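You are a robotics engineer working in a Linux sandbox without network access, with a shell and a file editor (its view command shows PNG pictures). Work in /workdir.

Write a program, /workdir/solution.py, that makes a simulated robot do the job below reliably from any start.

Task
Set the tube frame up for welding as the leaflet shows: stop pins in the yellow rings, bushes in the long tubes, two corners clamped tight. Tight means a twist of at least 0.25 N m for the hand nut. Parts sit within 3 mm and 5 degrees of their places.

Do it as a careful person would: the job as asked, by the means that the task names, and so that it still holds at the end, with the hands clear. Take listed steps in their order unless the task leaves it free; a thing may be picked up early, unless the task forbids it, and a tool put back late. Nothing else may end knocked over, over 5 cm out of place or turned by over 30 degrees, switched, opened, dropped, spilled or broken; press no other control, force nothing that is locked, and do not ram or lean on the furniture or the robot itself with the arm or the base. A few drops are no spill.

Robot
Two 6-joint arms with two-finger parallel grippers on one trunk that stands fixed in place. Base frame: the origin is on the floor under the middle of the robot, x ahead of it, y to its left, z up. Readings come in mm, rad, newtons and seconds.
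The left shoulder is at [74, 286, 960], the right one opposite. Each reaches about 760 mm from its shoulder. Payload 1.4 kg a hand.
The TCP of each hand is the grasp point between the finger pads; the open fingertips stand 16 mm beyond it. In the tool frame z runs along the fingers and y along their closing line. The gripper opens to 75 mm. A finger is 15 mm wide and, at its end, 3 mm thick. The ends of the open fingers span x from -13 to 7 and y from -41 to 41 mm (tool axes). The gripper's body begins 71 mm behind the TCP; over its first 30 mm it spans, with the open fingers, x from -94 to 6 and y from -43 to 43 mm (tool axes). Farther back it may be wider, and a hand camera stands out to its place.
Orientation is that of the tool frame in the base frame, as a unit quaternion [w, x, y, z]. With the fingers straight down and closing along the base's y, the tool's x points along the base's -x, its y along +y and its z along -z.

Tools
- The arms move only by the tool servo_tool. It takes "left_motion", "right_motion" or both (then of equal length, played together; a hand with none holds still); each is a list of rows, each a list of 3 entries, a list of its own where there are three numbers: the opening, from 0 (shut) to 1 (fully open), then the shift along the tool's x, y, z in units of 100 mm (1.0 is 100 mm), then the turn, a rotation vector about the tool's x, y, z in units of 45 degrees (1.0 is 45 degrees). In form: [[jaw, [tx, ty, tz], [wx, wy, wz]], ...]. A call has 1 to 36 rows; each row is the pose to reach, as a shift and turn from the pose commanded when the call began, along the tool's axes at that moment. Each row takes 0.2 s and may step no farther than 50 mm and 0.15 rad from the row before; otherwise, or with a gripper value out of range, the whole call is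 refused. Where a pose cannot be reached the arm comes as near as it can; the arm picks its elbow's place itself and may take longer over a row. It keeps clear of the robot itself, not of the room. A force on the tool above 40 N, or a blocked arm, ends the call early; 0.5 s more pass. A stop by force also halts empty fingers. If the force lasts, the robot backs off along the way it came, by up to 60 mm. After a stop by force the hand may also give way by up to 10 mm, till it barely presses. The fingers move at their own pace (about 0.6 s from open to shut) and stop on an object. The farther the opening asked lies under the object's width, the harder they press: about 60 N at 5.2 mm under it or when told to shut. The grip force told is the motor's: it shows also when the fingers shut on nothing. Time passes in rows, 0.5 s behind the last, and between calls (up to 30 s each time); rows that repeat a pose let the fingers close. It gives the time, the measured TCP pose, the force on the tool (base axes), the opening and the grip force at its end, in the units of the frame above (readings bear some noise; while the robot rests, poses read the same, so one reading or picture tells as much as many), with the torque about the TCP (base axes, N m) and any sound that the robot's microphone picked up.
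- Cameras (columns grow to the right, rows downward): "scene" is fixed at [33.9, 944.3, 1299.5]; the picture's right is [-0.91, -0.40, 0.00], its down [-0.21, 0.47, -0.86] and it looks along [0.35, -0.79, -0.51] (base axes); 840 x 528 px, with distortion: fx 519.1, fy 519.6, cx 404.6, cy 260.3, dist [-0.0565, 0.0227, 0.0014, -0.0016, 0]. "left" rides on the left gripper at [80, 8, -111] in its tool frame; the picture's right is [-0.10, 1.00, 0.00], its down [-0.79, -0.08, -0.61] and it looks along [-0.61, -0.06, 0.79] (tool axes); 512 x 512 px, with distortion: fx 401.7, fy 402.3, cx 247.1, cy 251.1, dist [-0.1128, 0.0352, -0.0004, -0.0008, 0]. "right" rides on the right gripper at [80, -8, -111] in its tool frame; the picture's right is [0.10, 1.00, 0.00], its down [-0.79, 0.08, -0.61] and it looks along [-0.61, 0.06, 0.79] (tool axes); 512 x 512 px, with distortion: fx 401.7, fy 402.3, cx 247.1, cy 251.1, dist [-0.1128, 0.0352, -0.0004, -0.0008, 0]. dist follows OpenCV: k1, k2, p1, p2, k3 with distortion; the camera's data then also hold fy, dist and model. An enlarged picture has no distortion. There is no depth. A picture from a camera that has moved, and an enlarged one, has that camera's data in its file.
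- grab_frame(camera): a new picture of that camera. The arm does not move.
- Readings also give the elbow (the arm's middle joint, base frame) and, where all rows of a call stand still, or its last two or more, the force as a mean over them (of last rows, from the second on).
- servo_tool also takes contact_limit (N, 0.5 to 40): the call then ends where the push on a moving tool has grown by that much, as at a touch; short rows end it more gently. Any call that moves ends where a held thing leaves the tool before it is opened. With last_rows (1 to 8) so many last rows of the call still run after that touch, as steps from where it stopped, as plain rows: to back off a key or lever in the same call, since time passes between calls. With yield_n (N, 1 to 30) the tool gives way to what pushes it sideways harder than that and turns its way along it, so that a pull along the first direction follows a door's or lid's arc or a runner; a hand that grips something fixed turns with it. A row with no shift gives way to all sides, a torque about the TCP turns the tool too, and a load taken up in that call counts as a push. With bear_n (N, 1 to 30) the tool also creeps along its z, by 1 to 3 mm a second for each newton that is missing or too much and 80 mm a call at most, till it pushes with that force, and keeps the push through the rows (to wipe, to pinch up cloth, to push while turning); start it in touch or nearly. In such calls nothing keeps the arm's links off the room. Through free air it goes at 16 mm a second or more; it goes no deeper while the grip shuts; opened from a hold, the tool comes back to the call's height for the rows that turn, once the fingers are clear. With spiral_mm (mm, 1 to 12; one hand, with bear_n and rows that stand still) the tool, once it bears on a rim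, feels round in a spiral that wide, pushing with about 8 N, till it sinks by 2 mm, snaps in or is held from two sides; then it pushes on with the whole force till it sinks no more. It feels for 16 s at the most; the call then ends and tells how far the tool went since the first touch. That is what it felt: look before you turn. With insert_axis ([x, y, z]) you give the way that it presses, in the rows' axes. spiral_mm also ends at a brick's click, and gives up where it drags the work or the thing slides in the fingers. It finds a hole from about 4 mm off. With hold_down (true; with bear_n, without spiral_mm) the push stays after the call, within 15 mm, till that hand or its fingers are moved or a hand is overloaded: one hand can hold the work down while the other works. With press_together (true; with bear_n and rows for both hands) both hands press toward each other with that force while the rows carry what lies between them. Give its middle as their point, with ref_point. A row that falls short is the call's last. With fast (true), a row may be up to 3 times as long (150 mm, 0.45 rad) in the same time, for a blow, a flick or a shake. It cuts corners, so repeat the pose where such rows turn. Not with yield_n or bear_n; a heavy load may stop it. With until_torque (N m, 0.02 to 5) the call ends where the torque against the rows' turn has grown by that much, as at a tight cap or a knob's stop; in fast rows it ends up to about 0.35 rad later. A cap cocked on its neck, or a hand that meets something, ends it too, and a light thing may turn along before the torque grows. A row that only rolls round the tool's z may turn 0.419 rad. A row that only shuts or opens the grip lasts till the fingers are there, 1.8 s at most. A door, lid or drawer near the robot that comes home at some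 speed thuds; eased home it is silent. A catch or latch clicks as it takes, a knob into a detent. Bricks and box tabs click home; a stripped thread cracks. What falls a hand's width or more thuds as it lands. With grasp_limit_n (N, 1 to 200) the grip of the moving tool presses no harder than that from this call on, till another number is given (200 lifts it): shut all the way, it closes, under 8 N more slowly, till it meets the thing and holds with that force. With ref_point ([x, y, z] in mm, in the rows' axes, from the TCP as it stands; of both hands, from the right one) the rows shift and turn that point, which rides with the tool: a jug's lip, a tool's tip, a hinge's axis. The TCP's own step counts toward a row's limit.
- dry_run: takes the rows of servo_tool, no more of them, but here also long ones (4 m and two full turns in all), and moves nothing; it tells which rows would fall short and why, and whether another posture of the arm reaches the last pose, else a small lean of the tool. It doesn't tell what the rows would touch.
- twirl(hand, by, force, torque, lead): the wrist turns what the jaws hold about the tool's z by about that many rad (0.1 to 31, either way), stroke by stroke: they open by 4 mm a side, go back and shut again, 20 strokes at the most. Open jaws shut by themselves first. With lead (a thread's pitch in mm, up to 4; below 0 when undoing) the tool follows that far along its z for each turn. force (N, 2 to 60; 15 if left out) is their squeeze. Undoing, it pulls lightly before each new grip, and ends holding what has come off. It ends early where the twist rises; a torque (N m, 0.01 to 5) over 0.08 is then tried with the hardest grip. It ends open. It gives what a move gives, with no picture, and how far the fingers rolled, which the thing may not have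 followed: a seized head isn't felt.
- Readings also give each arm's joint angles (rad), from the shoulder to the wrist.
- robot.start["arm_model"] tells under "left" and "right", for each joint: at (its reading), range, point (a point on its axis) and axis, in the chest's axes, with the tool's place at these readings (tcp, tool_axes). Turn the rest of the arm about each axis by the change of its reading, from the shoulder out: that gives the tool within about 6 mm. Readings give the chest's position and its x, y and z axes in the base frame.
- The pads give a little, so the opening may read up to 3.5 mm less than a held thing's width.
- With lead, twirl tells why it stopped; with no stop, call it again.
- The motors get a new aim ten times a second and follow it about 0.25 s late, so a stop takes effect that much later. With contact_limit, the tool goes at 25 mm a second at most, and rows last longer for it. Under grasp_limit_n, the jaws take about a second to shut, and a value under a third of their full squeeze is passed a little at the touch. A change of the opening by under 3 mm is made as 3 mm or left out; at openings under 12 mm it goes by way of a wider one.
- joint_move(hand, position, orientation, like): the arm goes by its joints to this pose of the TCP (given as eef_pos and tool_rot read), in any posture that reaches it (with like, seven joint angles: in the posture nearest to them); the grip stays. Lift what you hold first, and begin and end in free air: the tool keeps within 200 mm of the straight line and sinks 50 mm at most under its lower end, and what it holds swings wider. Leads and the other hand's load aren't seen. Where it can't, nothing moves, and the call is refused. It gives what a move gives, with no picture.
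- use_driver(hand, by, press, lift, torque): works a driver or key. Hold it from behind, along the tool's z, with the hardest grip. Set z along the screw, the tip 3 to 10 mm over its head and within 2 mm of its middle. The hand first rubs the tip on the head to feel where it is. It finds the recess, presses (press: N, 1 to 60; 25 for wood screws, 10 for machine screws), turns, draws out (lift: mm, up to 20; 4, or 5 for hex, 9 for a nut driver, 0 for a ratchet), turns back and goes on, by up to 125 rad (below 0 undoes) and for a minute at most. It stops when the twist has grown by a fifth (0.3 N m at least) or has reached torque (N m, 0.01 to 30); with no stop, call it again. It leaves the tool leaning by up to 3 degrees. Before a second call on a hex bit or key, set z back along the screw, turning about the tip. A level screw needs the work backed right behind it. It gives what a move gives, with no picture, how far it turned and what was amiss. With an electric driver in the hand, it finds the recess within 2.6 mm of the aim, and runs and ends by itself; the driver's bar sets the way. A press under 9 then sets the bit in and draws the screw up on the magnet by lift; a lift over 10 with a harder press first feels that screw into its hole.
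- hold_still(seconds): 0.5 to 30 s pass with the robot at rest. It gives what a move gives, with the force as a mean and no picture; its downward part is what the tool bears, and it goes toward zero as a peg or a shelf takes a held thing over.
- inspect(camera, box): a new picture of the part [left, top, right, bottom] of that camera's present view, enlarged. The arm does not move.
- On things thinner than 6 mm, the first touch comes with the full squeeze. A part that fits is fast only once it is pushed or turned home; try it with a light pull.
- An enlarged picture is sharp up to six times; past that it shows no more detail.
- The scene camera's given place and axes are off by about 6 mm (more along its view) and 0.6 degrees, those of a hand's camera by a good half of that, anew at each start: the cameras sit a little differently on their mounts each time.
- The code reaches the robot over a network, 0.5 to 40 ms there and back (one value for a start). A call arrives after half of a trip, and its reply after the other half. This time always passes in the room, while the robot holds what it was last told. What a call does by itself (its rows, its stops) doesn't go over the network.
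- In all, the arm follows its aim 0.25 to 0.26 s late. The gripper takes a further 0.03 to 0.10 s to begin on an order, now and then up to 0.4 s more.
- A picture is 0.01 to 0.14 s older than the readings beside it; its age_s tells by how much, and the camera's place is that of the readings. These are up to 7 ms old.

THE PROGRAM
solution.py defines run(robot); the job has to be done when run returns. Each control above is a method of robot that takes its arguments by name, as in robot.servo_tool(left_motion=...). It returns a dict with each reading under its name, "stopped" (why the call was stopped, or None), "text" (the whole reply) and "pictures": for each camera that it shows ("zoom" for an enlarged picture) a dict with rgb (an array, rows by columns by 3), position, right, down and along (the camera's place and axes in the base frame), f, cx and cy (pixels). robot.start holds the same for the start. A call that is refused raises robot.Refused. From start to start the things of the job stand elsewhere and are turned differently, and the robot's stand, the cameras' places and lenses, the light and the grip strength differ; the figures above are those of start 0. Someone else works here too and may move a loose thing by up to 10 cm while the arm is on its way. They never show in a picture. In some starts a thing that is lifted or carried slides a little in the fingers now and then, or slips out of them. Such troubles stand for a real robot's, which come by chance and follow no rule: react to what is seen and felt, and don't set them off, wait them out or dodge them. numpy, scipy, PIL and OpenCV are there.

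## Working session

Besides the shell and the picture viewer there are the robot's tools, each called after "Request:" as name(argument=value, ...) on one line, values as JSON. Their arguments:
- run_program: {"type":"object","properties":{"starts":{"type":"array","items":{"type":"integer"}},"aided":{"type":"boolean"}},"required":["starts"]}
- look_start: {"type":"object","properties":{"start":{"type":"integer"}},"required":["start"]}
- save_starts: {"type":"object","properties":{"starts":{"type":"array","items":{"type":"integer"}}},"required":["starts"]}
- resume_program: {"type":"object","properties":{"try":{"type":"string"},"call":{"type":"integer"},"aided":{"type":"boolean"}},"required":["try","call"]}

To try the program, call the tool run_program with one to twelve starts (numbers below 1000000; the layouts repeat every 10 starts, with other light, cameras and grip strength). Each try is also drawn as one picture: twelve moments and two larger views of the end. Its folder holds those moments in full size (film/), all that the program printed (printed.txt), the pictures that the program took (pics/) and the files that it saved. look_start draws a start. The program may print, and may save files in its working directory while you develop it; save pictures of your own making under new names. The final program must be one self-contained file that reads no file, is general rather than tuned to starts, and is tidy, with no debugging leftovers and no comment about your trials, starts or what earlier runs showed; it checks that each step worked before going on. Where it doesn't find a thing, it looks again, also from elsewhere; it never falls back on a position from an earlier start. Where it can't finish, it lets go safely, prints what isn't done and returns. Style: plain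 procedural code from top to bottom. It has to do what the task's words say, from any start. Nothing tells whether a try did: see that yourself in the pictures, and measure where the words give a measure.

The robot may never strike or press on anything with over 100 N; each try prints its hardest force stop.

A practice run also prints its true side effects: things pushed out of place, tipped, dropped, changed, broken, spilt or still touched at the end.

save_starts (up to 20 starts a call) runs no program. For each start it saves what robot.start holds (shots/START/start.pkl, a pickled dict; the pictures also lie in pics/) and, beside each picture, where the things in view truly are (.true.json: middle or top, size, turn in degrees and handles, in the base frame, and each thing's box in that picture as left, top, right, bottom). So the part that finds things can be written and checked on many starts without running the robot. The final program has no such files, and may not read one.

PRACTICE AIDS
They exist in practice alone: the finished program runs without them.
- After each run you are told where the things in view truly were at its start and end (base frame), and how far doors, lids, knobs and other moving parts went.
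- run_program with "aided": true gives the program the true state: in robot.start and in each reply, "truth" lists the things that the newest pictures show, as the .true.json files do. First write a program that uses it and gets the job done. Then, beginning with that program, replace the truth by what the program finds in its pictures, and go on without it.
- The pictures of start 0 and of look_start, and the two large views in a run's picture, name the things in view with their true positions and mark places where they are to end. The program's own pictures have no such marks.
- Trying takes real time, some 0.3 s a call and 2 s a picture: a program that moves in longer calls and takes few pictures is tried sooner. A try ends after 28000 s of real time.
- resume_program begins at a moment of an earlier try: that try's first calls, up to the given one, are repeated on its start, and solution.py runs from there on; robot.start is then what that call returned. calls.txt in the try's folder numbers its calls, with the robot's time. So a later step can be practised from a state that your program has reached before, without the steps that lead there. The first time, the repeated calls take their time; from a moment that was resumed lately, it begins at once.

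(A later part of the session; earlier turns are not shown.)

```bash
cd /workdir && cat src/p9_job.py
```

```text
# ---------------------------------------------------------------- taking and setting parts

WEIGHTS = {'pin': 1.1, 'bush': 0.7, 'washer': 0.3, 'nut': 0.4, 'bar': 2.2, 'short tube': 2.8, 'long tube': 4.6}
# Where to aim, beside the best guess, in the tries to get a part in.
PECKS = [(0, 0), (0, 0), (1.4, 0), (-1.4, 0), (0, 1.5), (0, -1.5), (2.6, 0), (-2.6, 0)]


def hover(hand, tool, points, least):
    """Joint angles above the tool pose, clear of everything. The wrist stands a little off, so that it has to
    move on the way down and cannot stick beside its aim."""
    heights = widen(height_map(STATE['things'], [STATE[hand]['held']]), 18)
    q = joints_for(hand, shift(max(least, overlap(heights, tool, points, 16)) * Z) @ tool)
    return q + np.where(q >= joints_for(hand, tool), 1, -1) * [0, 0, 0, 0, 1.7 * DEG, 1.7 * DEG]


def as_arm_sees(view):
    """Takes poses found in the view into the frame in which the arm's model places the tool."""
    return true_tool(view['hand'], view['q'], view['drive']) @ mount(view['hand']) @ inverse(view['camera'])


def in_reach(hand, tool):
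    q = joints_for(hand, tool)
    return abs(within_range(q) - q).max() < 1e-6


def sight_part(hand, thing, needed=True):
    """Look at a part from close by. Gives what takes its former pose to the present one, as the arm sees it."""
    view, former = look(hand), thing['T']
    score, T = spot_again(view, thing)
    say('seen', thing['kind'], score, step_of(inverse(former) @ T)[3:] / DEG, T[:3, 3] - former[:3, 3])  # DBG
    if score < 0.5 and needed:
        STATE['empty'].append(former[:3, 3])
        raise RuntimeError(f"a {thing['kind']} is not where it should be")
    if score < 0.5:
        return as_arm_sees(view)
    if thing['placed']:
        T = T @ shift((inverse(T) @ former)[0, 3] * X)
    thing['T'] = shift((former[2, 3] - T[2, 3]) * Z) @ T
    return as_arm_sees(view) @ T @ inverse(former)


def centred(grip, grasp):
    """The part's pose in the tool's frame once the fingers have squared it between them as the grasp has it."""
    grip = turn(np.cross(grip[:3, :3] @ grasp[:3, 1], Y)) @ grip
    grip[1, 3] = inverse(grasp)[1, 3]
    return grip


def bear(hand, share):
    """Let the command lead by what this share of the held part's weight will bend the joints; below 0, no longer."""
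    arm = STATE[hand]
    weight = share * WEIGHTS[arm['held']['kind']] * Z
    arm['leads'] = arm['leads'] + pressing(hand, [arm['read']], arm['grip'][:3, 3], weight) - arm['read']


def close_on(move):
    """Look at the part once more and grasp it."""
    hand, thing, kind, gap = move['hand'], move['thing'], move['thing']['kind'], move['gaps'][0]
    arm, (grasp, _, width, rough) = STATE[hand], move['grasp']
    travel(hand, hover(hand, move['taken'] @ grasp, np.vstack([BODY, finger_points(width + 2 * gap, 0)]), 40), width + 2 * gap)
    taken = sight_part(hand, thing, not thing['placed']) @ move['taken']
    tool = taken @ grasp
    if not in_reach(hand, tool):
        raise RuntimeError(f'a {kind} is out of reach for this grasp')
    approach(hand, shift(27 * Z) @ tool, PAD, (gap / 3, 4), span_of(kind) / 2)
    glide(hand, [tool])
    if gap_to(hand, tool, PAD)[2] < -8:
        raise RuntimeError(f'the fingers did not get down beside a {kind}')
    trim(hand, tool, PAD, (1.6, 1), span_of(kind))
    set_jaw(hand, 0)
    say('closed', arm['width'], off(hand, tool))  # DBG
    if not (13 < arm['width'] < width + 4 if rough else -4.5 < arm['width'] - width < (4.5 if kind == 'nut' else 2)):
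        raise RuntimeError(f'the fingers did not close on a {kind}')
    arm['grip'] = centred(inverse(tool_now(hand)) @ taken, grasp)


def take(move):
    hand, thing = move['hand'], move['thing']
    close_on(move)
    STATE[hand]['held'], thing['placed'] = thing, False
    bear(hand, 1)
    rise(hand, 40)


def nudge(move):
    """Grasp a long part where it lies and slide it into its place."""
    hand, thing, kind = move['hand'], move['thing'], move['thing']['kind']
    former, goal = thing['T'], nearest_goal(thing)
    way, angle = (goal - former)[:3, 3] * [1, 1, 0], turn_to(kind, former, goal)
    close_on(move)
    tool, middle = tool_now(hand), STATE[hand]['grip'][:3, 3]
    say('  wanted', way[:2], angle / DEG)  # DBG
    shove(hand, shift(way) @ about(carry(tool, [middle])[0], angle) @ tool, middle, span_of(kind), WEIGHTS[kind])
    thing['T'] = goal
    relax(hand)
    set_jaw(hand, GRIPS[kind][0] + 2 * move['gaps'][0])
    rise(hand, 45)


def feel_grip(hand, view):
    """Correct the held part's pose in the hand by the view. That it has slid or turned between the pads is believed
    only if that fits much better."""
    arm = STATE[hand]
    kind, tool = arm['held']['kind'], view['camera'] @ inverse(mount(hand))
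    T, frame, heights = tool @ arm['grip'], tool @ shift(PAD), height_map(STATE['things'], [arm['held']])
    spread = np.array([1, 0.25, 1, 0.002, 0.02 if span_of(kind) else 0.004, 0.003])
    fits = [(0, refine([view], kind, T, frame, spread, heights))]
    for drop, pitch in itertools.product((0, 4, 8), (0, -0.1, 0.1) if span_of(kind) else (0,)):
        slid = shift(-drop * Z) @ frame @ spin(Y, pitch) @ inverse(frame) @ T
        fits.append((0.15, refine([view], kind, slid, frame, [2, 0.25, 2, 0.002, 0.04, 0.003], heights, (8, 5, 3, 2))))
    score, fit = max([(0.5, T)] + [(match(view, kind, one, heights)[0] - malus, one) for malus, one in fits],
                     key=lambda found: found[0])
    say('grip', match(view, kind, T, heights)[0], score, step_of(inverse(frame) @ fit @ inverse(T) @ frame)[[0, 1, 2, 4]] / [1, 1, 1, DEG])  # DBG
    arm['grip'] = inverse(tool) @ fit


def foot_of(kind):
    return -SHAPES[kind]['rests'][0][1] * Z


def placed(kind):
    return [thing for thing in STATE['things'] if thing['kind'] == kind and thing['placed']]


def depth_of(kind, move):
    """How far the part slides into, onto or between something until it rests at its place."""
    if 'shank' in SHAPES[kind]:
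        return SHAPES[kind]['shank'] * (move['place'][2, 2] > 0.9)
    if 'tube' in kind:
        return 25 * move['final'] * (kind == 'short tube' or bool(placed('short tube')))
    return (STUD_TOP - move['place'][2, 3] - foot_of(kind)[2]) * move['final']


def dip(hand, tool, foot, span):
    """Aim the foot of the held part from just above its place in the tool pose, and let it down by the shoulder
    alone, so that the other joints keep the aim."""
    arm, above = STATE[hand], 5 + span / 12
    learn_leads(hand, glide(hand, [shift((above + 2) * Z) @ tool], 0.3, foot), 0.4, 0.2)
    swing = levers(hand, arm['read'], foot)[:, 1]
    trim(hand, shift(above * swing / swing[2]) @ tool, foot, (0.7, 3), span, swing / swing[2])
    before = off(hand, tool, foot)  # DBG
    down = (gap_to(hand, tool, foot)[2] - 8) / swing[2] + arm['leads'][0, 1] - arm['command'][1] + arm['read'][1]
    play(hand, arm['command'] + np.outer([0.3, 0.5, 0.7, 0.85, 1], down * np.eye(6)[1]))
    say('  dip', before[:3], off(hand, tool, foot), (arm['command'] - arm['read']) / DEG)  # DBG


def seat(hand, tool, foot, depth):
    """Push the held part down towards its place for as long as it follows. Gives how far above that it stays."""
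    for _ in range(4):
        above = -gap_to(hand, tool, foot)[2]
        if above < 2:
            break
        glide(hand, [shift(-min(above + 2.5, 10 if above > depth - 5 else 30) * Z) @ tool_now(hand)], 0.25, foot)
        say('  pushed', off(hand, tool, foot), (STATE[hand]['command'] - STATE[hand]['read']) / DEG)  # DBG
        if -gap_to(hand, tool, foot)[2] > above - 3:
            break
    gap = gap_to(hand, tool, foot)
    return -gap[2] if length(gap[:2]) < 9 else np.inf


def circling(hand, middle, tool, angle):
    """Joint angles that take the tool by the angle round the vertical through middle."""
    share = np.linspace(0, 1, int(abs(angle) / DEG / 3) + 3)
    return joints_for(hand, about(middle, share * angle) @ tool)


def start_thread(hand):
    """Press the held nut on the stud on which it rests and turn it. True if it then stands a light pull."""
    arm, tool = STATE[hand], tool_now(hand)
    middle = (tool @ arm['grip'])[:3, 3]
    free = np.isfinite(strain(hand, about(middle, np.arange(36) * 10 * DEG) @ tool))
    angle = -np.clip(strokes_from(free)[0], 60, 170) * DEG
    steer(hand, pressing(hand, circling(hand, middle, tool, angle), arm['grip'][:3, 3], -4 * Z), 0.6)
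    relax(hand)
    tool = tool_now(hand)
    say('  started', angle / DEG, (tool @ arm['grip'])[:3, 3] - middle, (arm['command'] - arm['read']) / DEG, arm['torque'])  # DBG
    glide(hand, [shift(18 * Z) @ tool])
    say('  pulled', off(hand, tool), (arm['command'] - arm['read']) / DEG)  # DBG
    return tool_now(hand)[2, 3] < tool[2, 3] + 7


def insert(hand, left, seen, depth):
    """Slide the held part into its hole, onto its stud or between its neighbours. After each miss a picture tells
    how to aim better. left is its pose in the end, seen takes that into the arm's frame."""
    arm, kind = STATE[hand], STATE[hand]['held']['kind']
    mouth = shift(depth * Z) @ left
    target, aim = carry(mouth, [foot_of(kind)])[0], seen @ mouth
    ahead = unit((target - arm_base(hand, arm['errors'])[:3, 3]) * [1, 1, 0])
    for attempt, peck in enumerate(PECKS):
        foot = carry(arm['grip'], [foot_of(kind)])[0]
        tool = shift(peck[0] * ahead + peck[1] * np.cross(Z, ahead)) @ aim @ inverse(arm['grip'])
        if not in_reach(hand, tool):
            break
        dip(hand, tool, foot, span_of(kind) / 2)
        if kind != 'nut' and seat(hand, shift(-depth * Z) @ tool, foot, depth) < (5 if 'tube' in kind else depth - 10):
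            return
        view = look(hand)
        feel_grip(hand, view)
        felt = carry(tool_now(hand) @ arm['grip'], [foot_of(kind)])[0]
        shown = carry(view['camera'] @ inverse(mount(hand)) @ arm['grip'], [foot_of(kind)])[0]
        ray = unit(view['camera'][:3, 3] - shown)
        too_low = np.clip(np.clip(shown[2], target[2] - 2.5, target[2]) - shown[2], -3, 3)
        miss = (shown - target + too_low * ray * ray[2] / (0.24 + ray[2] ** 2)) * [1, 1, 0]
        news = np.clip(felt - miss - carry(aim, [foot_of(kind)])[0], [-3.5, -3.5, -0.5], 3.5)
        say('  MISS', attempt, miss[:2], shown[2] - target[2], 'news', news)  # DBG
        if kind == 'nut' and length(miss) < 2 + 0.4 * attempt and start_thread(hand):
            return
        aim = shift(0.65 * news) @ aim
        rise(hand, np.clip(target[2] - shown[2], 0, depth) + 14)
    raise RuntimeError(f'a {kind} would not go in')


def lay(hand, move, tool):
    """Set the held part down. A long tube comes down midway between the stud and the pins."""
    arm, kind = STATE[hand], STATE[hand]['held']['kind']
    foot = carry(arm['grip'], [foot_of(kind)])[0]
    if move['final']:
        tool = shift(-3.2 * move['place'][:3, 1] - 1.3 * X) @ tool
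        for height, tolerance in ((68, 2.5), (31, 1.5)):
            approach(hand, shift(height * Z) @ tool, foot, (tolerance, 4), span_of(kind))
    dip(hand, tool, foot, span_of(kind) * (1 if move['final'] else 0.5))
    if seat(hand, tool, foot, 0) > 12:
        raise RuntimeError(f'a {kind} did not come down at its place')


def between_mitres(place):
    """How far from its place a tube goes in best: a little outward, and midway between the tubes at its ends."""
    ends = [(np.sign(tube['T'][:3, 3] @ place[:3, 0]), tube) for tube in placed('long tube') + placed('short tube')
            if abs(tube['T'][:3, 1] @ place[:3, 1]) < 0.5]
    room = sum(side * (tube['T'][:3, 3] @ (side * place[:3, 0] - place[:3, 1])) for side, tube in ends) / 2
    return 1.4 * place[:3, 1] + np.clip(room, -1.5, 1.5) * place[:3, 0] * (len(ends) == 2)


def let_go(hand, opening):
    arm = STATE[hand]
    if span_of(arm['held']['kind']) or arm['held']['kind'] == 'nut':
        relax(hand)
    bear(hand, -1)
    arm['held'] = None
    set_jaw(hand, opening)
    rise(hand, 45)


def put(move):
    """Bring the held part to its place, let it go and see that it is there."""
    hand = move['hand']
    arm = STATE[hand]
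    thing, kind = arm['held'], arm['held']['kind']
    depth = depth_of(kind, move)
    left = shift(between_mitres(move['place'])) @ move['left'] if depth and 'tube' in kind else move['left']
    travel(hand, hover(hand, left @ inverse(arm['grip']), hand_points(hand), depth + 25))
    view = look(hand)
    if not move['grasp']['rough']:
        feel_grip(hand, view)
    if depth:
        insert(hand, left, as_arm_sees(view), depth)
    else:
        lay(hand, move, as_arm_sees(view) @ left @ inverse(arm['grip']))
    thing['T'] = move['place'].copy()
    if kind == 'nut':
        thing['T'][:3, :3] = spin(Z, yaw_of(tool_now(hand) @ arm['grip']))[:3, :3]
    let_go(hand, move['grasp']['width'] + 2 * move['gaps'][1])
    score, T = spot_again(look(hand), thing)
    say('PUT', kind, score, step_of(inverse(thing['T']) @ T)[3:] / DEG, T[:3, 3] - thing['T'][:3, 3])  # DBG
    if score < (0.7 if move['grasp']['rough'] else 0.45):
        raise RuntimeError(f'a {kind} is not where it was left')
    if not depth or span_of(kind):
        thing['T'] = shift((thing['T'][2, 3] - T[2, 3]) * Z) @ T
    thing['placed'] = move['final']


def drag(plan):
    """Hook the shut fingers behind the part and draw it along."""
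    hand, thing, stroke, weight = plan['hand'], plan['thing'], plan['stroke'], WEIGHTS[plan['thing']['kind']]
    end = drawn(thing['T'], plan['touch'], plan['way'])[-1]
    STATE['drags'].append((thing['T'][:3, 3], unit(plan['way']), plan['depth']))
    travel(hand, hover(hand, stroke[0], np.vstack([BODY, finger_points(0, 0)]), plan['depth'] + 30), 0)
    stroke = shift(gap_between(sight_part(hand, thing, False) @ stroke[0], stroke[0], TIP)) @ stroke
    approach(hand, shift((plan['depth'] + 7) * Z) @ stroke[0], TIP, (1.5, 3))
    glide(hand, [stroke[0]], 0.2, TIP)
    say('  touch', off(hand, stroke[0], TIP), (STATE[hand]['command'] - STATE[hand]['read']) / DEG)  # DBG
    path = joints_for(hand, np.concatenate([line(start, stop) for start, stop in zip(stroke, stroke[1:])]))
    down = -(0.9 + weight / 2 if plan['borne'] else 0.3) * Z
    forward = (0.6 * weight + 0.4 * length(down)) * unit(plan['way'])
    steer(hand, np.vstack([pressing(hand, path[:1], TIP, down), pressing(hand, path, TIP, down + forward)]), 0.15)
    say('  drawn', gap_to(hand, stroke[-1], TIP), (STATE[hand]['command'] - STATE[hand]['read']) / DEG)  # DBG
    relax(hand)
    rise(hand, 45)
    thing['T'] = shift(-0.15 * plan['way']) @ end
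    review(thing, 130)
    say('  DRAGGED', *[np.r_[t['T'][:3, 3], yaw_of(t['T']) / DEG, t['T'][:3, 2]] for t in STATE['things'][-1:] + [dict(T=end)]])  # DBG


# ---------------------------------------------------------------- screwing the nuts down

def plan_strokes(nut):
    """The hand and grasp that turn the nut best, and the yaws of the nut between which they can."""
    grasps, plans = grasps_of('nut')['tool'], []
    tools = (shift(nut['T'][:3, 3]) @ spin(Z, np.arange(36) * 10 * DEG))[:, None] @ grasps
    roomy = room_for(tools.reshape(-1, 4, 4), GRIPS['nut'][0] + 6, surroundings([nut])).reshape(36, -1) < 2
    for hand in SIDE:
        free = roomy & (np.maximum(strain(hand, tools), strain(hand, shift(45 * Z) @ tools)) < 1.2)
        strokes = (strokes_from(free) - 10) // 60 * 60
        worth = strokes + 100 * grasps[:, 2, 2] ** 2 - 10 * STATE[hand]['parked'] - 5 * strain(hand, tools).clip(0, 9)
        first, grasp = np.unravel_index(worth.argmax(), worth.shape)
        plans.append((worth.max(), hand, grasps[grasp], first * 10 * DEG, (first * 10 - 5 - strokes[first, grasp]) * DEG))
    return max(plans, key=lambda plan: plan[0])[1:]


def sight_nut(hand, nut):
    """Measure the nut's height and turn on its stud."""
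    view, heights = look(hand), height_map(STATE['things'], [nut])
    guesses = [shift(rise * Z) @ nut['T'] @ spin(Z, yaw * DEG) for rise in (0, -4, 4) for yaw in range(0, 60, 15)]
    fits = [refine([view], 'nut', T, shift(T[:3, 3]), [0.3, 0.3, 3, 1e-4, 1e-4, 0.15], heights) for T in guesses]
    score, fit = max(((match(view, 'nut', T, heights)[0], T) for T in fits), key=lambda found: found[0])
    say('NUT', hand, score, fit[:3, 3], nut['T'][2, 3], (yaw_of(fit) - yaw_of(nut['T'])) / DEG % 60)  # DBG
    if score < 0.5:
        nut['placed'] = False
        raise RuntimeError('a nut is not on its stud')
    nut['T'] = shift([*nut['T'][:2, 3], fit[2, 3]]) @ spin(Z, yaw_of(fit))
    return as_arm_sees(view)


def twist_borne(hand, middle):
    """Twist on by a few degrees and give the twist that the nut then bears, in N m."""
    arm, tool, twist = STATE[hand], tool_now(hand), 0
    for degrees in (4, 7, 10):
        if twist < 0.6:
            steer(hand, circling(hand, middle, tool, -degrees * DEG)[-1:])
            twist = arm['torque'][2]
            say('  twist', degrees, step_of(tool_now(hand) @ inverse(tool))[5] / DEG, (arm['command'] - arm['read']) / DEG, arm['torque'])  # DBG
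    relax(hand)
    arm['lost'] = False
    return twist


def screw_down(nut):
    """Look at the nut, then turn it stroke by stroke for two turns or until it is tight."""
    hand, grasp, first, last = plan_strokes(nut)
    arm, opening, tight = STATE[hand], GRIPS['nut'][0] + 22, False
    STATE['task'] = dict(hand=hand, thing=nut)
    travel(hand, hover(hand, shift(nut['T'][:3, 3]) @ spin(Z, (first + last) / 2) @ grasp, BODY, 45), opening)
    seen = sight_nut(hand, nut)
    yaw = first - (first - yaw_of(nut['T'])) % (60 * DEG)
    tool = seen @ shift(nut['T'][:3, 3]) @ spin(Z, yaw) @ grasp
    glide(hand, [shift(32 * Z) @ tool, tool], 0.5)
    for strokes_left in range(int(4 * np.pi / (first - last)), -1, -1):
        middle = carry(seen, [nut['T'][:3, 3]])[0]
        trim(hand, tool, PAD, (2, 2), 20)
        set_jaw(hand, 0)
        if abs(arm['width'] - GRIPS['nut'][0]) > 6:
            raise RuntimeError('the fingers did not close on a nut')
        before = yaw_of(tool_now(hand) @ inverse(grasp))
        steer(hand, circling(hand, middle, tool, last - yaw), until_torque=0.6)
        say('  stroke', arm['width'], (yaw - last) / DEG, arm['lost'], arm['torque'], (tool_now(hand) @ inverse(grasp))[:3, 3] - middle)  # DBG
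        tight = arm['lost'] and twist_borne(hand, middle) > 0.5
        turned = (before - yaw_of(tool_now(hand) @ inverse(grasp)) + 1) % (2 * np.pi) - 1
        nut['T'] = shift([0, 0, -PITCH * turned / 2 / np.pi]) @ nut['T'] @ spin(Z, -turned)
        set_jaw(hand, opening)
        if tight or not strokes_left:
            break
        back = first + 3 * DEG - (first + 3 * DEG - yaw_of(nut['T'])) % (60 * DEG)
        tool = seen @ shift(nut['T'][:3, 3]) @ spin(Z, back) @ grasp
        steer(hand, circling(hand, middle, tool, yaw - turned - back)[::-1])
        yaw = back
    rise(hand, 45)
    if tight:
        sight_nut(hand, nut)
        if nut['T'][2, 3] > NUT_HOME + 2:
            raise RuntimeError('a nut jams above its washer')
        nut['tight'] = True


# ---------------------------------------------------------------- the job

ORDER = ('pin', 'long tube', 'short tube', 'bush', 'bar', 'washer', 'nut')
NUT_HOME = 63.0
# How far the tubes and bars may sit off their places before the parts of a kind go on.
ALLOWED = {'short tube': 1.1, 'bar': 1.4, 'washer': 1.9}


def goals_of(kind):
    if kind == 'pin':
        return [shift(hole + 1.5 * Z) for hole in GRID[RINGED]]
    if kind == 'long tube':
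        return [spin(Z, angle) @ shift([0, 75.3, 12.5]) for angle in (np.pi / 2, -np.pi / 2)]
    if kind == 'short tube':
        return [spin(Z, angle) @ shift([0, 125.3, 12.5]) for angle in (0, np.pi)]
    if kind == 'bush':
        return [shift(tube['T'][:3, 3] * [1, 1, 0] + 21 * Z) for tube in placed('long tube')]
    return [shift(stud + {'bar': 32, 'washer': 43.5, 'nut': 72}[kind] * Z) @ spin(Z, np.pi / 4) for stud in STUDS]


def open_goals(kind):
    return [goal for goal in goals_of(kind) if all(length((thing['T'] - goal)[:2, 3]) > 20 for thing in placed(kind))]


def nearest_goal(thing):
    return min(goals_of(thing['kind']), key=lambda goal: length((thing['T'] - goal)[:3, 3]), default=shift(999 * Z))


def turn_to(kind, T, goal):
    """The least turn about the vertical that makes a long part lie as at the goal."""
    period = SHAPES[kind]['period'] * DEG
    return (yaw_of(goal) - yaw_of(T) + period / 2) % period - period / 2 if span_of(kind) else 0


def misplacement(thing):
    """How far the part is from its nearest goal, and by how many degrees it is turned against that. A nut may be
    screwed down."""
    kind, T, goal = thing['kind'], thing['T'], nearest_goal(thing)
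    away = (T - goal)[:3, 3] * [1, 1, kind != 'nut' or T[2, 3] < NUT_HOME - 5]
    return length(away), (abs(turn_to(kind, T, goal)) + np.arccos(min(T[2, 2], 1))) / DEG


def measure_frame():
    """Measure the tubes and bars on the plate from above. Gives them, each with the score of its fit."""
    tubes = placed('long tube') + placed('short tube')
    things = tubes + placed('bar')
    spots = np.vstack([carry(thing['T'], np.outer([-2, 0, 2], span_of(thing['kind']) * X) + 12 * Z) for thing in things])
    views = look_over(spots, max(len(tubes), 3), 260)
    for thing in things:
        kind, heights = thing['kind'], height_map(STATE['things'], [thing])
        thing['score'], T = locate(views, kind, [(0, thing['T'])], 6, heights)
        if thing['score'] > 0.4:
            thing['T'] = refine(views, kind, T, shift(T[:3, 3]), doubt_of(kind, T, 1.5, 0.1), heights)
    if len(tubes) == 4:
        fit_mitres(views, tubes)
    for thing in things: say('INSPECT', thing['kind'], thing['score'], thing['T'][:3, 3], yaw_of(thing['T']) / DEG, *misplacement(thing))  # DBG
    return things


def badness(thing, allowed):
    """Above 1, the part sits too far off its place. A tube's turn counts by what it makes at the ends."""
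    away, turned = misplacement(thing)
    return max(away, turned * (2 * span_of(thing['kind']) * DEG if 'tube' in thing['kind'] else 0.7)) / allowed


def true_up(kind):
    """Before the parts of this kind go on, slide the tubes and bars that sit badly into their places. One that is
    far off has to be set again. The demands ease with each round."""
    allowed = min(ALLOWED[kind] + 0.15 * STATE['rounds'][kind], 2.6)
    things = sorted(measure_frame(), key=lambda thing: -badness(thing, allowed))
    STATE['rounds'][kind] += 1
    STATE['trued'][kind] = STATE['rounds'][kind] > 9 or badness(things[0], allowed) < 1
    for thing in things:
        if thing['score'] < 0.45 and is_free(thing):
            STATE['trued'][kind], thing['placed'] = False, False
            review(thing, 150)
            mark_found(thing['kind'])
            return
    for thing in things[:2 * (not STATE['trued'][kind])]:
        if badness(thing, allowed) >= 1:
            STATE['task'] = move = plan_nudge(thing)
            if move:
                say('NUDGE', thing['kind'], move['hand'], move['grasp']['tool'][:3, 3], move['gaps'])  # DBG
                nudge(move)
            elif badness(thing, 2.6) > 1 and is_free(thing):
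                thing['placed'] = False


def is_free(thing):
    """Whether nothing of a later step rests on the part or hems it in."""
    return not placed({'long tube': 'bush', 'short tube': 'bar', 'bar': 'washer'}[thing['kind']])


def set_one(kind):
    """Make one move towards the open goals of this kind: set a part, shift it to a handier place, or seek one.
    Parts that lie on the plate go first, as they may be in the way."""
    loose = [thing for thing in STATE['things'] if thing['kind'] == kind and not thing['placed']]
    loose = [thing for thing in loose if (abs(thing['T'][:2, 3]) < [128, 178]).all()] or loose
    checkpoint(kind)  # DBG
    for thorough in (False, True):
        moves = [move for thing in loose for move in [plan_move(thing, open_goals(kind), thorough)] if move]
        move = min(moves, key=lambda move: move['cost'], default=dict(cost=np.inf, take=np.inf))
        if move['cost'] < 3.5:
            break
    drags = [plan_drag(thing) for thing in loose] if move['take'] > 4.5 else []
    drags = [plan for plan in drags if plan and plan['cost'] < move['take']]
    if drags:
        STATE['task'] = plan = min(drags, key=lambda plan: plan['cost'])
        STATE['setbacks'] += 0.7
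        say('DRAG', kind, plan['thing']['T'][:3, 3], plan['thing']['T'][:3, 2], plan['hand'], plan['cost'], plan['ease'], plan['depth'], plan['way'], plan['angles'])  # DBG
        drag(plan)
    elif moves:
        STATE['task'] = move
        say('MOVE', kind, move['thing']['T'][:3, 3], move['place'][:2, 3], describe(move))  # DBG
        take(move)
        put(move)
        if move['final']:
            STATE.update(setbacks=0, drags=[])
    else:
        STATE['setbacks'] += 4
        say('SEARCH', kind, [thing['T'][:3, 3] for thing in loose])  # DBG
        for thing in loose:
            forget(thing)
        search([kind], look_over(table_spots(36), 12))
        mark_found(kind)


def mark_found(kind):
    """A part that is found at its goal counts as placed."""
    for thing in STATE['things']:
        if thing['kind'] == kind and not thing['placed'] and max(misplacement(thing)) < 5:
            thing['placed'] = True


def recover():
    """Get the hand clear after a mishap. A part that it still holds goes back to where it came from; any other is
    sought round the place where it was last."""
    task = STATE['task']
    if not task:
        for hand in SIDE:
            if STATE[hand]['lost']:
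                jump(hand, joints_for(hand, shift(30 * Z) @ tool_now(hand)))
        return
    hand, thing = task['hand'], task['thing']
    arm = STATE[hand]
    if arm['held'] and arm['width'] > 10 and not task.get('returning'):
        task['returning'] = True
        rise(hand, 40)
        put(dict(task, place=thing['T'], left=task['taken'], final=False, gaps=task['gaps'][::-1]))
        return
    if arm['held']:
        thing['T'] = shift(tool_now(hand)[:3, 3])
        let_go(hand, arm['width'] + 10)
    else:
        set_jaw(hand, max(arm['jaw'], arm['width'] + 10))
        rise(hand, 45)
    if not thing['placed']:
        review(thing, 150 if STATE['setbacks'] < 3 else 240)
        mark_found(thing['kind'])


def next_step():
    """Do the next thing that the leaflet's order asks for. False once nothing is left."""
    if 'table' not in STATE:
        take_stock()
        return True
    for kind in ORDER:
        if kind in ALLOWED and not STATE['trued'][kind]:
            checkpoint(kind)  # DBG
            true_up(kind)
            return True
        if len(placed(kind)) < PARTS[kind]:
            set_one(kind)
            return True
    for nut in placed('nut'):
        if not nut.get('tight'):
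            checkpoint('nut')  # DBG
            screw_down(nut)
            return True
    measure_frame()
    return False


def report():
    for kind in ORDER:
        if len(placed(kind)) < PARTS[kind]:
            print(f'Not done: {PARTS[kind] - len(placed(kind))} of {PARTS[kind]} of the kind {kind} are not set.')
        for thing in placed(kind):
            if span_of(kind) and (misplacement(thing)[0] > 3 or misplacement(thing)[1] > 5):
                print(f'Not done: a {kind} sits {misplacement(thing)[0]:.1f} mm off its place.')
            if kind == 'nut' and not thing.get('tight'):
                print('Not done: a nut is not tight.')


def work():
    troubled = False
    for step in itertools.count():
        try:
            if troubled:
                recover()
            STATE['task'], troubled = None, False
            if STATE['setbacks'] > 11 or step > 130 or not next_step():
                for hand in SIDE:
                    park(hand)
                return
        except (RuntimeError, STATE['robot'].Refused) as mishap:
            say('MISHAP', mishap)  # DBG
            STATE['setbacks'], troubled = STATE['setbacks'] + 1, True
            if STATE['setbacks'] > 18:
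                print(f'Giving up: {mishap}.')
                return


def run(robot):
    STATE.clear()
    STATE.update(robot=robot, things=[], eyes=[np.zeros(3)], empty=[], drags=[], task=None, setbacks=0,
                 rounds=dict.fromkeys(ALLOWED, 0), trued=dict.fromkeys(ALLOWED, False), dice=np.random.default_rng(0))
    for hand in SIDE:
        STATE[hand] = dict(name=hand, jaw=75, held=None, parked=True, lost=False, leads=np.outer([1, -1], FRICTION_LAG))
    note(robot.start)
    work()
    report()
```

```bash
cd /workdir && cat src/p6_plan.py
```

```text
# ---------------------------------------------------------------- choosing grasps

# Width between the fingers, height of the fingertips in the part's frame, and places along the part.
GRIPS = {'pin': (24, 2.0, [0]), 'bush': (24, 6.5, [0]), 'washer': (26, -3.0, [0]), 'nut': (38.5, -7.0, [0]),
         'bar': (22, -4.5, [0, 15, -15, 32, -32]), 'short tube': (25, -8.5, [0, 15, -15, 30, -30]),
         'long tube': (25, -8.5, [0, 15, -15, 30, -30, 50, -50, 70, -70])}
# From roomy to tight: how far each finger opens, the margin kept round it, and the cost.
ROOMS = [(8, 7, 0.0), (5, 4, 0.5), (3, 2, 2.0)]
HOLES = {'washer': 10.4, 'bar': 11.2, 'long tube': 16}
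PAD, TIP = 10 * Z, 14 * Z
BODY = np.vstack([box(np.linspace(-95, 8, 7), np.linspace(-43, 43, 6), (-70, -93)),
                  box((30, 55), (-12, 12), (-118,)), box((79, 103), (-20, 0, 20), (-113, -137))]
                 + [circle(32, z, 8) - 44 * X for z in (-120, -150, -180)])


def finger_section(z):
    return [np.interp(-z, -FINGER[:, 0], FINGER[:, column]) for column in (1, 2)]


def finger_points(width, gap):
    """Points on the fingers round a part of this width, out to where they stand when each is open by the gap."""
    rows = []
    for z in (16, 12, 8, 1, -6, -14, -23, -32, -43, -55, -68):
        back, thick = finger_section(z)
        sides = np.linspace(1, gap + thick, int((gap + thick) / 12) + 2) + width / 2
        rows.append(box(np.linspace(back, 7, int((7 - back) / 12) + 2), np.r_[sides, -sides], (z,)))
    return np.vstack(rows)


def span_of(kind):
    """For long parts, the distance from the middle at which a wrong turn is reckoned."""
    return 0.45 * radius_of(kind) if radius_of(kind) > 40 else 0


def is_lying(kind, T):
    """Whether the part is a round one that lies on its side."""
    return not span_of(kind) and abs(T[2, 2]) < 0.9


def part_points(kind):
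    """Points all over the part's surface."""
    corners = np.vstack(SHAPES[kind]['solids'])
    if len(corners) > 8:
        return corners[::4]
    return np.linspace(corners[corners[:, 0] > 0], corners[corners[:, 0] > 0] * [-1, 1, 1], 25).reshape(-1, 3)


def widen(heights, margin):
    return cv2.dilate(heights, cv2.getStructuringElement(cv2.MORPH_ELLIPSE, (2 * margin + 1,) * 2))


def overlap(heights, tools, points, margins):
    """How far each tool pose has to rise for the points to keep their margins above the heights."""
    points = carry(tools, points)
    return (height_at(heights, points) + margins - points[..., 2]).max(-1)


def surroundings(without=()):
    heights = height_map(STATE['things'], without)
    return {margin: widen(heights, margin) for margin in (0, 2, 4, 7, 12)}


def room_for(tools, width, maps):
    """For each tool pose the first of ROOMS that the hand has there, or their number for none."""
    rooms = np.full(len(tools), len(ROOMS))
    for index, (gap, margin, _) in list(enumerate(ROOMS))[::-1]:
        tried = np.flatnonzero(rooms == index + 1)
        fingers = finger_points(width, gap)
        clear = overlap(maps[margin], tools[tried], fingers, 1 + (16 - fingers[:, 2]) * margin / 100) < 0
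        clear &= overlap(maps[12 if margin > 2 else 7], tools[tried], BODY, 2 + margin) < 0
        rooms[tried[clear]] = index
    return rooms


def rough_grasps(kind):
    """Grasps of a round part that lies on its side, aslant or end to end. They turn it in the fingers by an unknown
    amount, so they serve only to fetch it to a handier place."""
    lying, head = spin(X, SHAPES[kind]['rests'][1][0] * DEG), {'pin': 8, 'bush': 12, 'nut': 4}[kind]
    for degrees, lean in itertools.product([0, 22, 45, 68, 112, 135, 158], [-35, -28, -20, -10, 5, 20, 30, 36, 42, 48, 54]):
        for yaw in np.array([degrees, degrees + 180]) * DEG:
            tool = downward(carry(lying, [head * np.sin(yaw) ** 2 * Z])[0] * [1, 1, 0], yaw, lean * DEG) @ shift(-PAD)
            width = 2 * abs(carry(inverse(tool) @ lying, part_points(kind))[:, 1]).max()
            yield inverse(lying) @ tool, 1 + np.sin(2 * yaw) ** 2, 4 * round(width / 4), True


@functools.lru_cache(None)
def grasps_of(kind, rough=False):
    """Tool poses in the part's frame, with what each costs, its width and whether it is a rough one."""
    width, lowest, places = GRIPS[kind]
    leans = np.r_[-180:-145:10, -145:-30:5, -30:35:10, 35:57:3, 60:125:10, 125:150:5, 150:180:10]
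    leans = leans if kind in ('pin', 'bush', 'nut') else leans[abs(leans) < 60]
    pad = np.array([-2 if kind == 'nut' else 0, 0, 10])
    tips = np.array([(7, 0, 16), (-5, 0, 16), (-13, 0, 9), (-20, 0, 1)]) - pad
    grasps = list(rough_grasps(kind)) if rough and kind != 'washer' else []
    for yaw, place, lean in itertools.product([0, np.pi][:1 + ('tube' in kind)], places, leans * DEG):
        slope = np.clip(lean, -0.8, 0.8)
        depth = (tips @ [np.sin(slope), 0, np.cos(slope)]).max()
        grasps.append((downward([place, 0, lowest + depth], yaw, lean) @ shift(-pad),
                       (place / 30) ** 2 + 0.3 * ('shank' in SHAPES[kind] and lean < 0.1), width, False))
    return np.array(grasps, [('tool', float, (4, 4)), ('cost', float), ('width', float), ('rough', bool)])


def stances(kind, T, may_roll=True):
    """Poses in which the part may be taken from T or left there, and what each costs."""
    period = SHAPES[kind]['period']
    if period < 180:
        return T @ spin(Z, np.arange(0, 360, 10) * DEG), np.zeros(36)
    rolls = np.array([0, 6, -6, 12, -12, 18, -18, 24, -24][:9 if may_roll else 1])
    edges = -np.c_[0 * rolls, np.sign(rolls) * GRIPS[kind][0] / 2, 0 * rolls + SHAPES[kind]['rests'][0][1]]
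    rolled = shift(edges) @ spin(X, rolls * DEG) @ shift(-edges)
    poses = (T @ spin(Z, np.arange(0, 360, period) * DEG))[:, None] @ rolled
    return poses.reshape(-1, 4, 4), np.tile(abs(rolls) / 7, len(poses))


def strokes_from(free):
    """For poses at steps of 10 degrees round a circle: how many degrees the hand can turn on clockwise from each."""
    return 10 * np.cumprod([np.roll(free, steps, 0) for steps in range(20)], 0)[1:].sum(0)


def chances(kind, poses, costs, grasps, maps):
    """For each hand and grasp: the least cost of holding the part in one of the poses, that pose and the room."""
    tools = poses[:, None] @ grasps['tool']
    costs = costs[:, None] + (np.arccos(np.clip(-tools[..., 2, 2], -1, 1)) / (40 * DEG)) ** 2
    if is_lying(kind, poses[0]):
        costs = costs + (tools[..., 2, 1] / 0.25) ** 2
    tried = costs < 7
    tried[int(is_lying(kind, poses[0])):, grasps['rough']] = False
    totals, rooms = np.full((2,) + costs.shape, np.inf), np.full(costs.shape, len(ROOMS))
    for total, hand in zip(totals, SIDE):
        total[tried] = costs[tried] + np.maximum(strain(hand, tools[tried]), strain(hand, shift(45 * Z) @ tools[tried]))
    for width in set(grasps['width']):
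        tried = np.isfinite(totals).any(0) & (grasps['width'] == width)
        if tried.any():
            rooms[tried] = room_for(tools[tried], width, maps)
    totals += np.array([cost for _, _, cost in ROOMS] + [np.inf])[rooms]
    if kind == 'nut' and poses[0, 2, 3] > STUD_TOP:
        strokes = np.array([strokes_from(np.isfinite(total)) for total in totals])
        totals += np.where(strokes < 90, np.inf, (170 - strokes).clip(0) / 30)
    best = totals.argmin(1)
    return totals.min(1), poses[best], rooms[best, np.arange(len(grasps))]


def on_table(place, margin):
    """Whether the place lies within the margin of the rectangle that the things of the job took up."""
    return (STATE['table'][0] - margin < place).all() and (place < STATE['table'][1] + margin).all()


def resting_places(thing, maps):
    """Free places where the part can be put down on its way: plain holes, the plate's top and the table."""
    kind, shape, places = thing['kind'], SHAPES[thing['kind']], []
    rests, flat = shape['rests'][:1 if span_of(kind) or thing['T'][2, 2] > 0.9 else 2], -widen(-maps[0], 4)
    if 'shank' in shape:
        places = [shift(hole + (rests[0][1] - shape['shank']) * Z) for hole in GRID[~RINGED]
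                  if height_at(maps[12], hole + circle(12, 0, 8)).max() < 1]
        rests = rests[1:]
    for (roll, middle), x, y in itertools.product(rests, range(-175, 176, 50), range(-475, 476, 50)):
        support = height_at(maps[0], np.array([x, y]))
        if support in (TABLE, 0) and on_table([x, y], 0):
            for yaw in range(0, 360 if roll else shape['period'] if span_of(kind) else 1, 30):
                T = shift([x, y, support + middle]) @ spin(Z, yaw * DEG) @ spin(X, roll * DEG)
                points = carry(T, part_points(kind))
                if height_at(maps[12], points).max() <= support <= height_at(flat, points).min():
                    places.append(T)
    return places


def ways_to_take(kind, T, grasps, maps):
    """Like chances, for a part that lies at T. A standing nut's lobes have to face the pads in pairs."""
    poses, costs = stances(kind, T)
    if kind == 'nut':
        costs = costs + np.array([0, 1.5, np.inf, 0.5 if is_lying(kind, T) else np.inf, np.inf, 1.5] * 6)
    totals, poses, rooms = chances(kind, poses, 1.5 * costs, grasps, maps)
    return totals + grasps['cost'], poses, rooms


def plan_move(thing, goals, thorough):
    """The first move on the cheapest way of the part to one of the goals, or None. After setbacks the costs are
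    shaken, so that another grasp gets its turn."""
    kind, maps = thing['kind'], surroundings([thing])
    grasps = grasps_of(kind, thorough and is_lying(kind, thing['T']))
    grasps = grasps[~grasps['rough'] | np.isfinite(ways_to_take(kind, thing['T'], grasps, maps)[0]).any(0)]
    take, taken, take_rooms = ways_to_take(kind, thing['T'], grasps, maps)
    take = take + STATE['dice'].uniform(0, max(STATE['setbacks'] - 1, 0), take.shape)
    places = list(goals)
    options = [chances(kind, *stances(kind, T), grasps, maps) for T in places]
    leave = np.array([option[0] for option in options])
    if thorough and np.isfinite(take).any() and (take + leave).min() > 3.5:
        places += resting_places(thing, maps)
        options += [chances(kind, *stances(kind, T, False), grasps, maps) for T in places[len(goals):]]
        at = np.array([option[0] for option in options])
        leave = np.concatenate([leave, np.inf + at[len(goals):]])
        for _ in range(3):
            onward = 2.5 + (at + grasps['cost'] + leave.min(0)).min((1, 2))
            leave[len(goals):] = (at + onward[:, None, None])[len(goals):]
    detours = np.array([length(T[:3, 3] - thing['T'][:3, 3]) / 2000 for T in places])
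    totals = take + leave + detours[:, None, None]
    place, side, grasp = np.unravel_index(totals.argmin(), totals.shape)
    if not np.isfinite(totals.min()):
        return None
    _, left, leave_rooms = options[place]
    return dict(thing=thing, cost=totals.min(), take=take[side, grasp], hand=list(SIDE)[side], grasp=grasps[grasp],
                final=place < len(goals), place=places[place], taken=taken[side, grasp], left=left[side, grasp],
                gaps=[ROOMS[rooms[side, grasp]][0] for rooms in (take_rooms, leave_rooms)])


def plan_nudge(thing):
    """The grasp by which a long part on the plate is best slid into its place, or None."""
    kind, grasps = thing['kind'], grasps_of(thing['kind'])
    poses, costs = stances(kind, thing['T'])
    take, taken, rooms = chances(kind, poses, 4 * costs, grasps, surroundings([thing]))
    take = take + 0.1 * grasps['cost'] + 0.3 * np.array([[STATE[hand]['parked']] for hand in SIDE])
    side, grasp = np.unravel_index(take.argmin(), take.shape)
    if np.isfinite(take.min()):
        return dict(thing=thing, hand=list(SIDE)[side], grasp=grasps[grasp], taken=taken[side, grasp],
                    gaps=[ROOMS[rooms[side, grasp]][0]])


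def slanted(angles):
    """Tool turns for rows of bearing, lean and roll."""
    return spin(Z, angles[..., 0]) @ spin(Y, np.pi - angles[..., 1]) @ spin(Z, angles[..., 2])


def finger_edges(angles, way, sections):
    """For each turn of the tool, how far points on its shut fingers lie along the way, to the left of it and up."""
    edges = [box(np.linspace(back, 7, 4), (-thick, thick), (z,)) for z in sections for back, thick in [finger_section(z)]]
    return np.moveaxis(carry(slanted(angles), np.vstack(edges)) @ np.c_[way, np.cross(Z, way), Z], -1, 0)


def hooked(angles, way, depth):
    """Places of the slanted tool at which its shut fingers reach the depth below the origin and stand just behind it,
    seen along the way; and the risk that they slip past, which is less where they bear broadly."""
    ahead, across, up = finger_edges(angles, way, range(16, -36, -3))
    ahead = np.where(up < up.min(1, keepdims=True) + depth, ahead, -99)
    weights = np.exp(ahead / 2) / np.exp(ahead / 2).sum(1, keepdims=True)
    middle = (weights * across).sum(1)
    breadth = (weights * abs(across - middle[:, None])).sum(1)
    return -np.c_[ahead.max(1) + 5, middle, up.min(1) + depth] @ [way, np.cross(Z, way), Z], np.exp(-breadth / 3)


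def nested(angles, way, depth):
    """Like hooked, for fingers in a hole round the origin that is 3.6 times as wide as they reach into it. The risk
    is that of a shallow hold and of riding up its rim."""
    *flat, up = finger_edges(angles, way, np.arange(16, 6, -0.7))
    below = up.min(1, keepdims=True) + depth - up
    flat = np.where(below > 0, flat, np.nan)
    middle = (np.nanmax(flat, 2) + np.nanmin(flat, 2)) / 2
    fits = np.nanmax(np.hypot(*(flat - middle[..., None])), 1) < 1.8 * depth - 0.7
    ramp = (np.nanmax(flat[0], 1) - np.where(below > 0.7 * depth, flat[0], -99).max(1)) / depth
    return -np.c_[middle.T, up.min(1) + depth] @ [way, np.cross(Z, way), Z], np.where(fits, 2 * ramp + 25 / depth ** 2, np.inf)


def touch_costs(hand, tools, maps):
    costs = strain(hand, tools)
    tried = np.isfinite(costs)
    blocked = np.maximum(overlap(maps[2], tools[tried], finger_points(0, 0), -1.5),
                         overlap(maps[7], tools[tried], BODY, 8))
    costs[tried] += np.where(blocked > 0, np.inf, 0)
    return costs


def drawn(T, touch, way):
    """The poses of a part that is pushed along the way at a point of its edge: off its middle, it swings round like
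    a cart. None if that point is straight behind a long part."""
    shares, arm = np.linspace(8 / length(way), 1, 12), (touch - T[:3, 3]) * [1, 1, 0]
    angle = np.arctan2(np.cross(way, arm)[2], way @ arm) * (length(arm) > 25)
    turned = 2 * np.arctan(np.tan(angle / 2) * np.exp(-shares * length(way) / (1.7 * length(arm) + 1))) - angle
    if abs(angle) < 2.2 and abs(turned[-1]) < 50 * DEG:
        return shift(np.outer(shares, way)) @ about(touch, turned) @ T


def ease_of(kind, poses, maps):
    """What it costs to grasp the part after a push through these poses; None if it cannot be pushed there."""
    if np.ptp(height_at(maps[0], carry(poses, part_points(kind)))) < 2 and on_table(poses[-1, :2, 3], 20):
        return ways_to_take(kind, poses[-1], grasps_of(kind, is_lying(kind, poses[-1])), maps)[0].min()


def outlook(thing, maps):
    """A map of what it costs to push the part on, round all that is in the way, to where it can be grasped."""
    T, costs = thing['T'], np.full(CELLS, 99, np.float32)
    for pose in shift(square(280, 40)) @ T:
        ease = ease_of(thing['kind'], pose[None], maps)
        if ease is not None and ease < 10:
            cv2.circle(costs, (pose[:2, 3] - CORNER).astype(int).tolist(), 5, float(ease), -1)
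    cells = np.dstack(np.meshgrid(np.arange(CELLS[1]), np.arange(CELLS[0]))) + CORNER
    far = np.min([length(cells - arm_base(hand, STATE[hand]['errors'])[:2, 3]) for hand in SIDE], 0)
    free = (maps[12] == height_at(maps[0], T[:3, 3])) & (maps[0] == maps[12])
    for _ in range(100):
        costs = np.where(free, np.minimum(costs, 0.4 - widen(-costs, 5)), 99).astype(np.float32)
    return costs + (far - 660).clip(0) / 10


def pushes(thing, maps):
    """The free ways in which the part can be pushed over what it rests on. Gives for each direction and point of its
    edge, or its hole, the depths for the fingers, and the distances with what the push and a grasp after it cost."""
    kind, T, later = thing['kind'], thing['T'], outlook(thing, maps)
    surface, axis = carry(T, part_points(kind)), T[:3, 2] * is_lying(kind, T) + T[:3, 0] * bool(span_of(kind))
    deepest = min(np.ptp(surface[:, 2]), 24 if is_lying(kind, T) else 14)
    holds = [(hooked, along, {deepest, min(deepest, 8)}) for along in {0, 1.7 * span_of(kind), -1.7 * span_of(kind)}]
    holds += [(nested, 0, [HOLES[kind] / 3.6])] if kind in HOLES and abs(T[2, 2]) > 0.9 else []
    for (hold, along, depths), degrees in itertools.product(holds, range(0, 360, 10)):
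        way, ends, costs = spin(Z, degrees * DEG)[:3, 0], {}, []
        middle = T[:3, 3] + (along + 8 * is_lying(kind, T)) * axis
        behind = ((middle - surface) @ way)[abs((surface - middle) @ np.cross(Z, way)) < 13].max() * (hold is hooked)
        touch = np.r_[(middle - behind * way)[:2], surface[:, 2].max()]
        for distance in (25, 45, 65, 90, 120):
            poses = drawn(T, touch, distance * way)
            ease = None if poses is None else ease_of(kind, poses, maps)
            if ease is None:
                break
            costs.append(min(ease, 5 + height_at(later, poses[-1, :3, 3])))
            been = sum(length(start - poses[-1, :3, 3]) < 18 for start, _, _ in STATE['drags'])
            ends[distance] = 0.7 * costs[-1] + 0.3 * (costs[-2] if distance > 25 else costs[-1] + 3) + distance / 90 \
                + 0.5 * (along != 0) + 2 * been + 5 * abs(axis @ way * np.cross(axis, way)[2]) * (hold is hooked)
        for depth in depths if ends else []:
            failed = sum(length(start - T[:3, 3]) < 12 and (way @ former > 0.8) + 0.5 * (depth == deep)
                         for start, former, deep in STATE['drags'])
            yield hold, way, touch, depth, {distance: cost + 2 * failed + (deepest - depth) / 8 * (hold is hooked)
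                                            for distance, cost in ends.items()}


def plan_drag(thing):
    """How to hook the shut fingers behind a part that cannot be grasped, or into its hole, and draw it to a better
    place; or None. The hand may come more upright on the way."""
    T, maps, whole, best = thing['T'], surroundings([thing]), surroundings(), dict(cost=np.inf)
    every = box(range(0, 360, 10), range(0, 76, 5), range(-120, 121, 15)) * DEG
    shares = np.linspace(0, 1, 4)[:, None, None]
    options = sorted(pushes(thing, maps), key=lambda option: min(option[-1].values()))
    for hand in SIDE:
        angles = every[np.isfinite(strain(hand, shift(T[:3, 3] + 30 * Z) @ slanted(every)))]
        for hold, way, touch, depth, ends in options if len(angles) else []:
            if min(ends.values()) > best['cost']:
                break
            places, risk = hold(angles, way, depth)
            tools = shift(touch + places) @ slanted(angles)
            costs = angles[:, 1] ** 2 + risk + touch_costs(hand, tools, whole if hold is hooked else maps) \
                + strain(hand, shift(35 * Z) @ tools)
            some = np.repeat(np.argsort(costs)[:min(40, np.isfinite(costs).sum())], 2)
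            rising = np.resize([0, 0.3 * DEG * (hold is hooked)], len(some))
            for distance in ends if len(some) else []:
                tips = carry(tools[some], [TIP])[:, 0] + shares * (distance + 7) * way
                strokes = shift(tips) @ slanted(angles[some] - shares * np.outer(rising * distance, Y)) @ shift(-TIP)
                totals = ends[distance] + costs[some] + 0.5 * (rising > 0) \
                    + touch_costs(hand, shift(2 * Z) @ strokes[1:], maps).mean(0)
                if totals.min() < best['cost']:
                    best = dict(thing=thing, cost=totals.min(), hand=hand, stroke=strokes[:, totals.argmin()], touch=touch,
                                way=distance * way, depth=depth,
                                borne=hold is nested or touch[2] - depth < height_at(maps[0], touch) + 2)
                    best.update(ease=ends[distance], angles=angles[some[totals.argmin()]] / DEG)  # DBG
    return best if best['cost'] < np.inf else None
```

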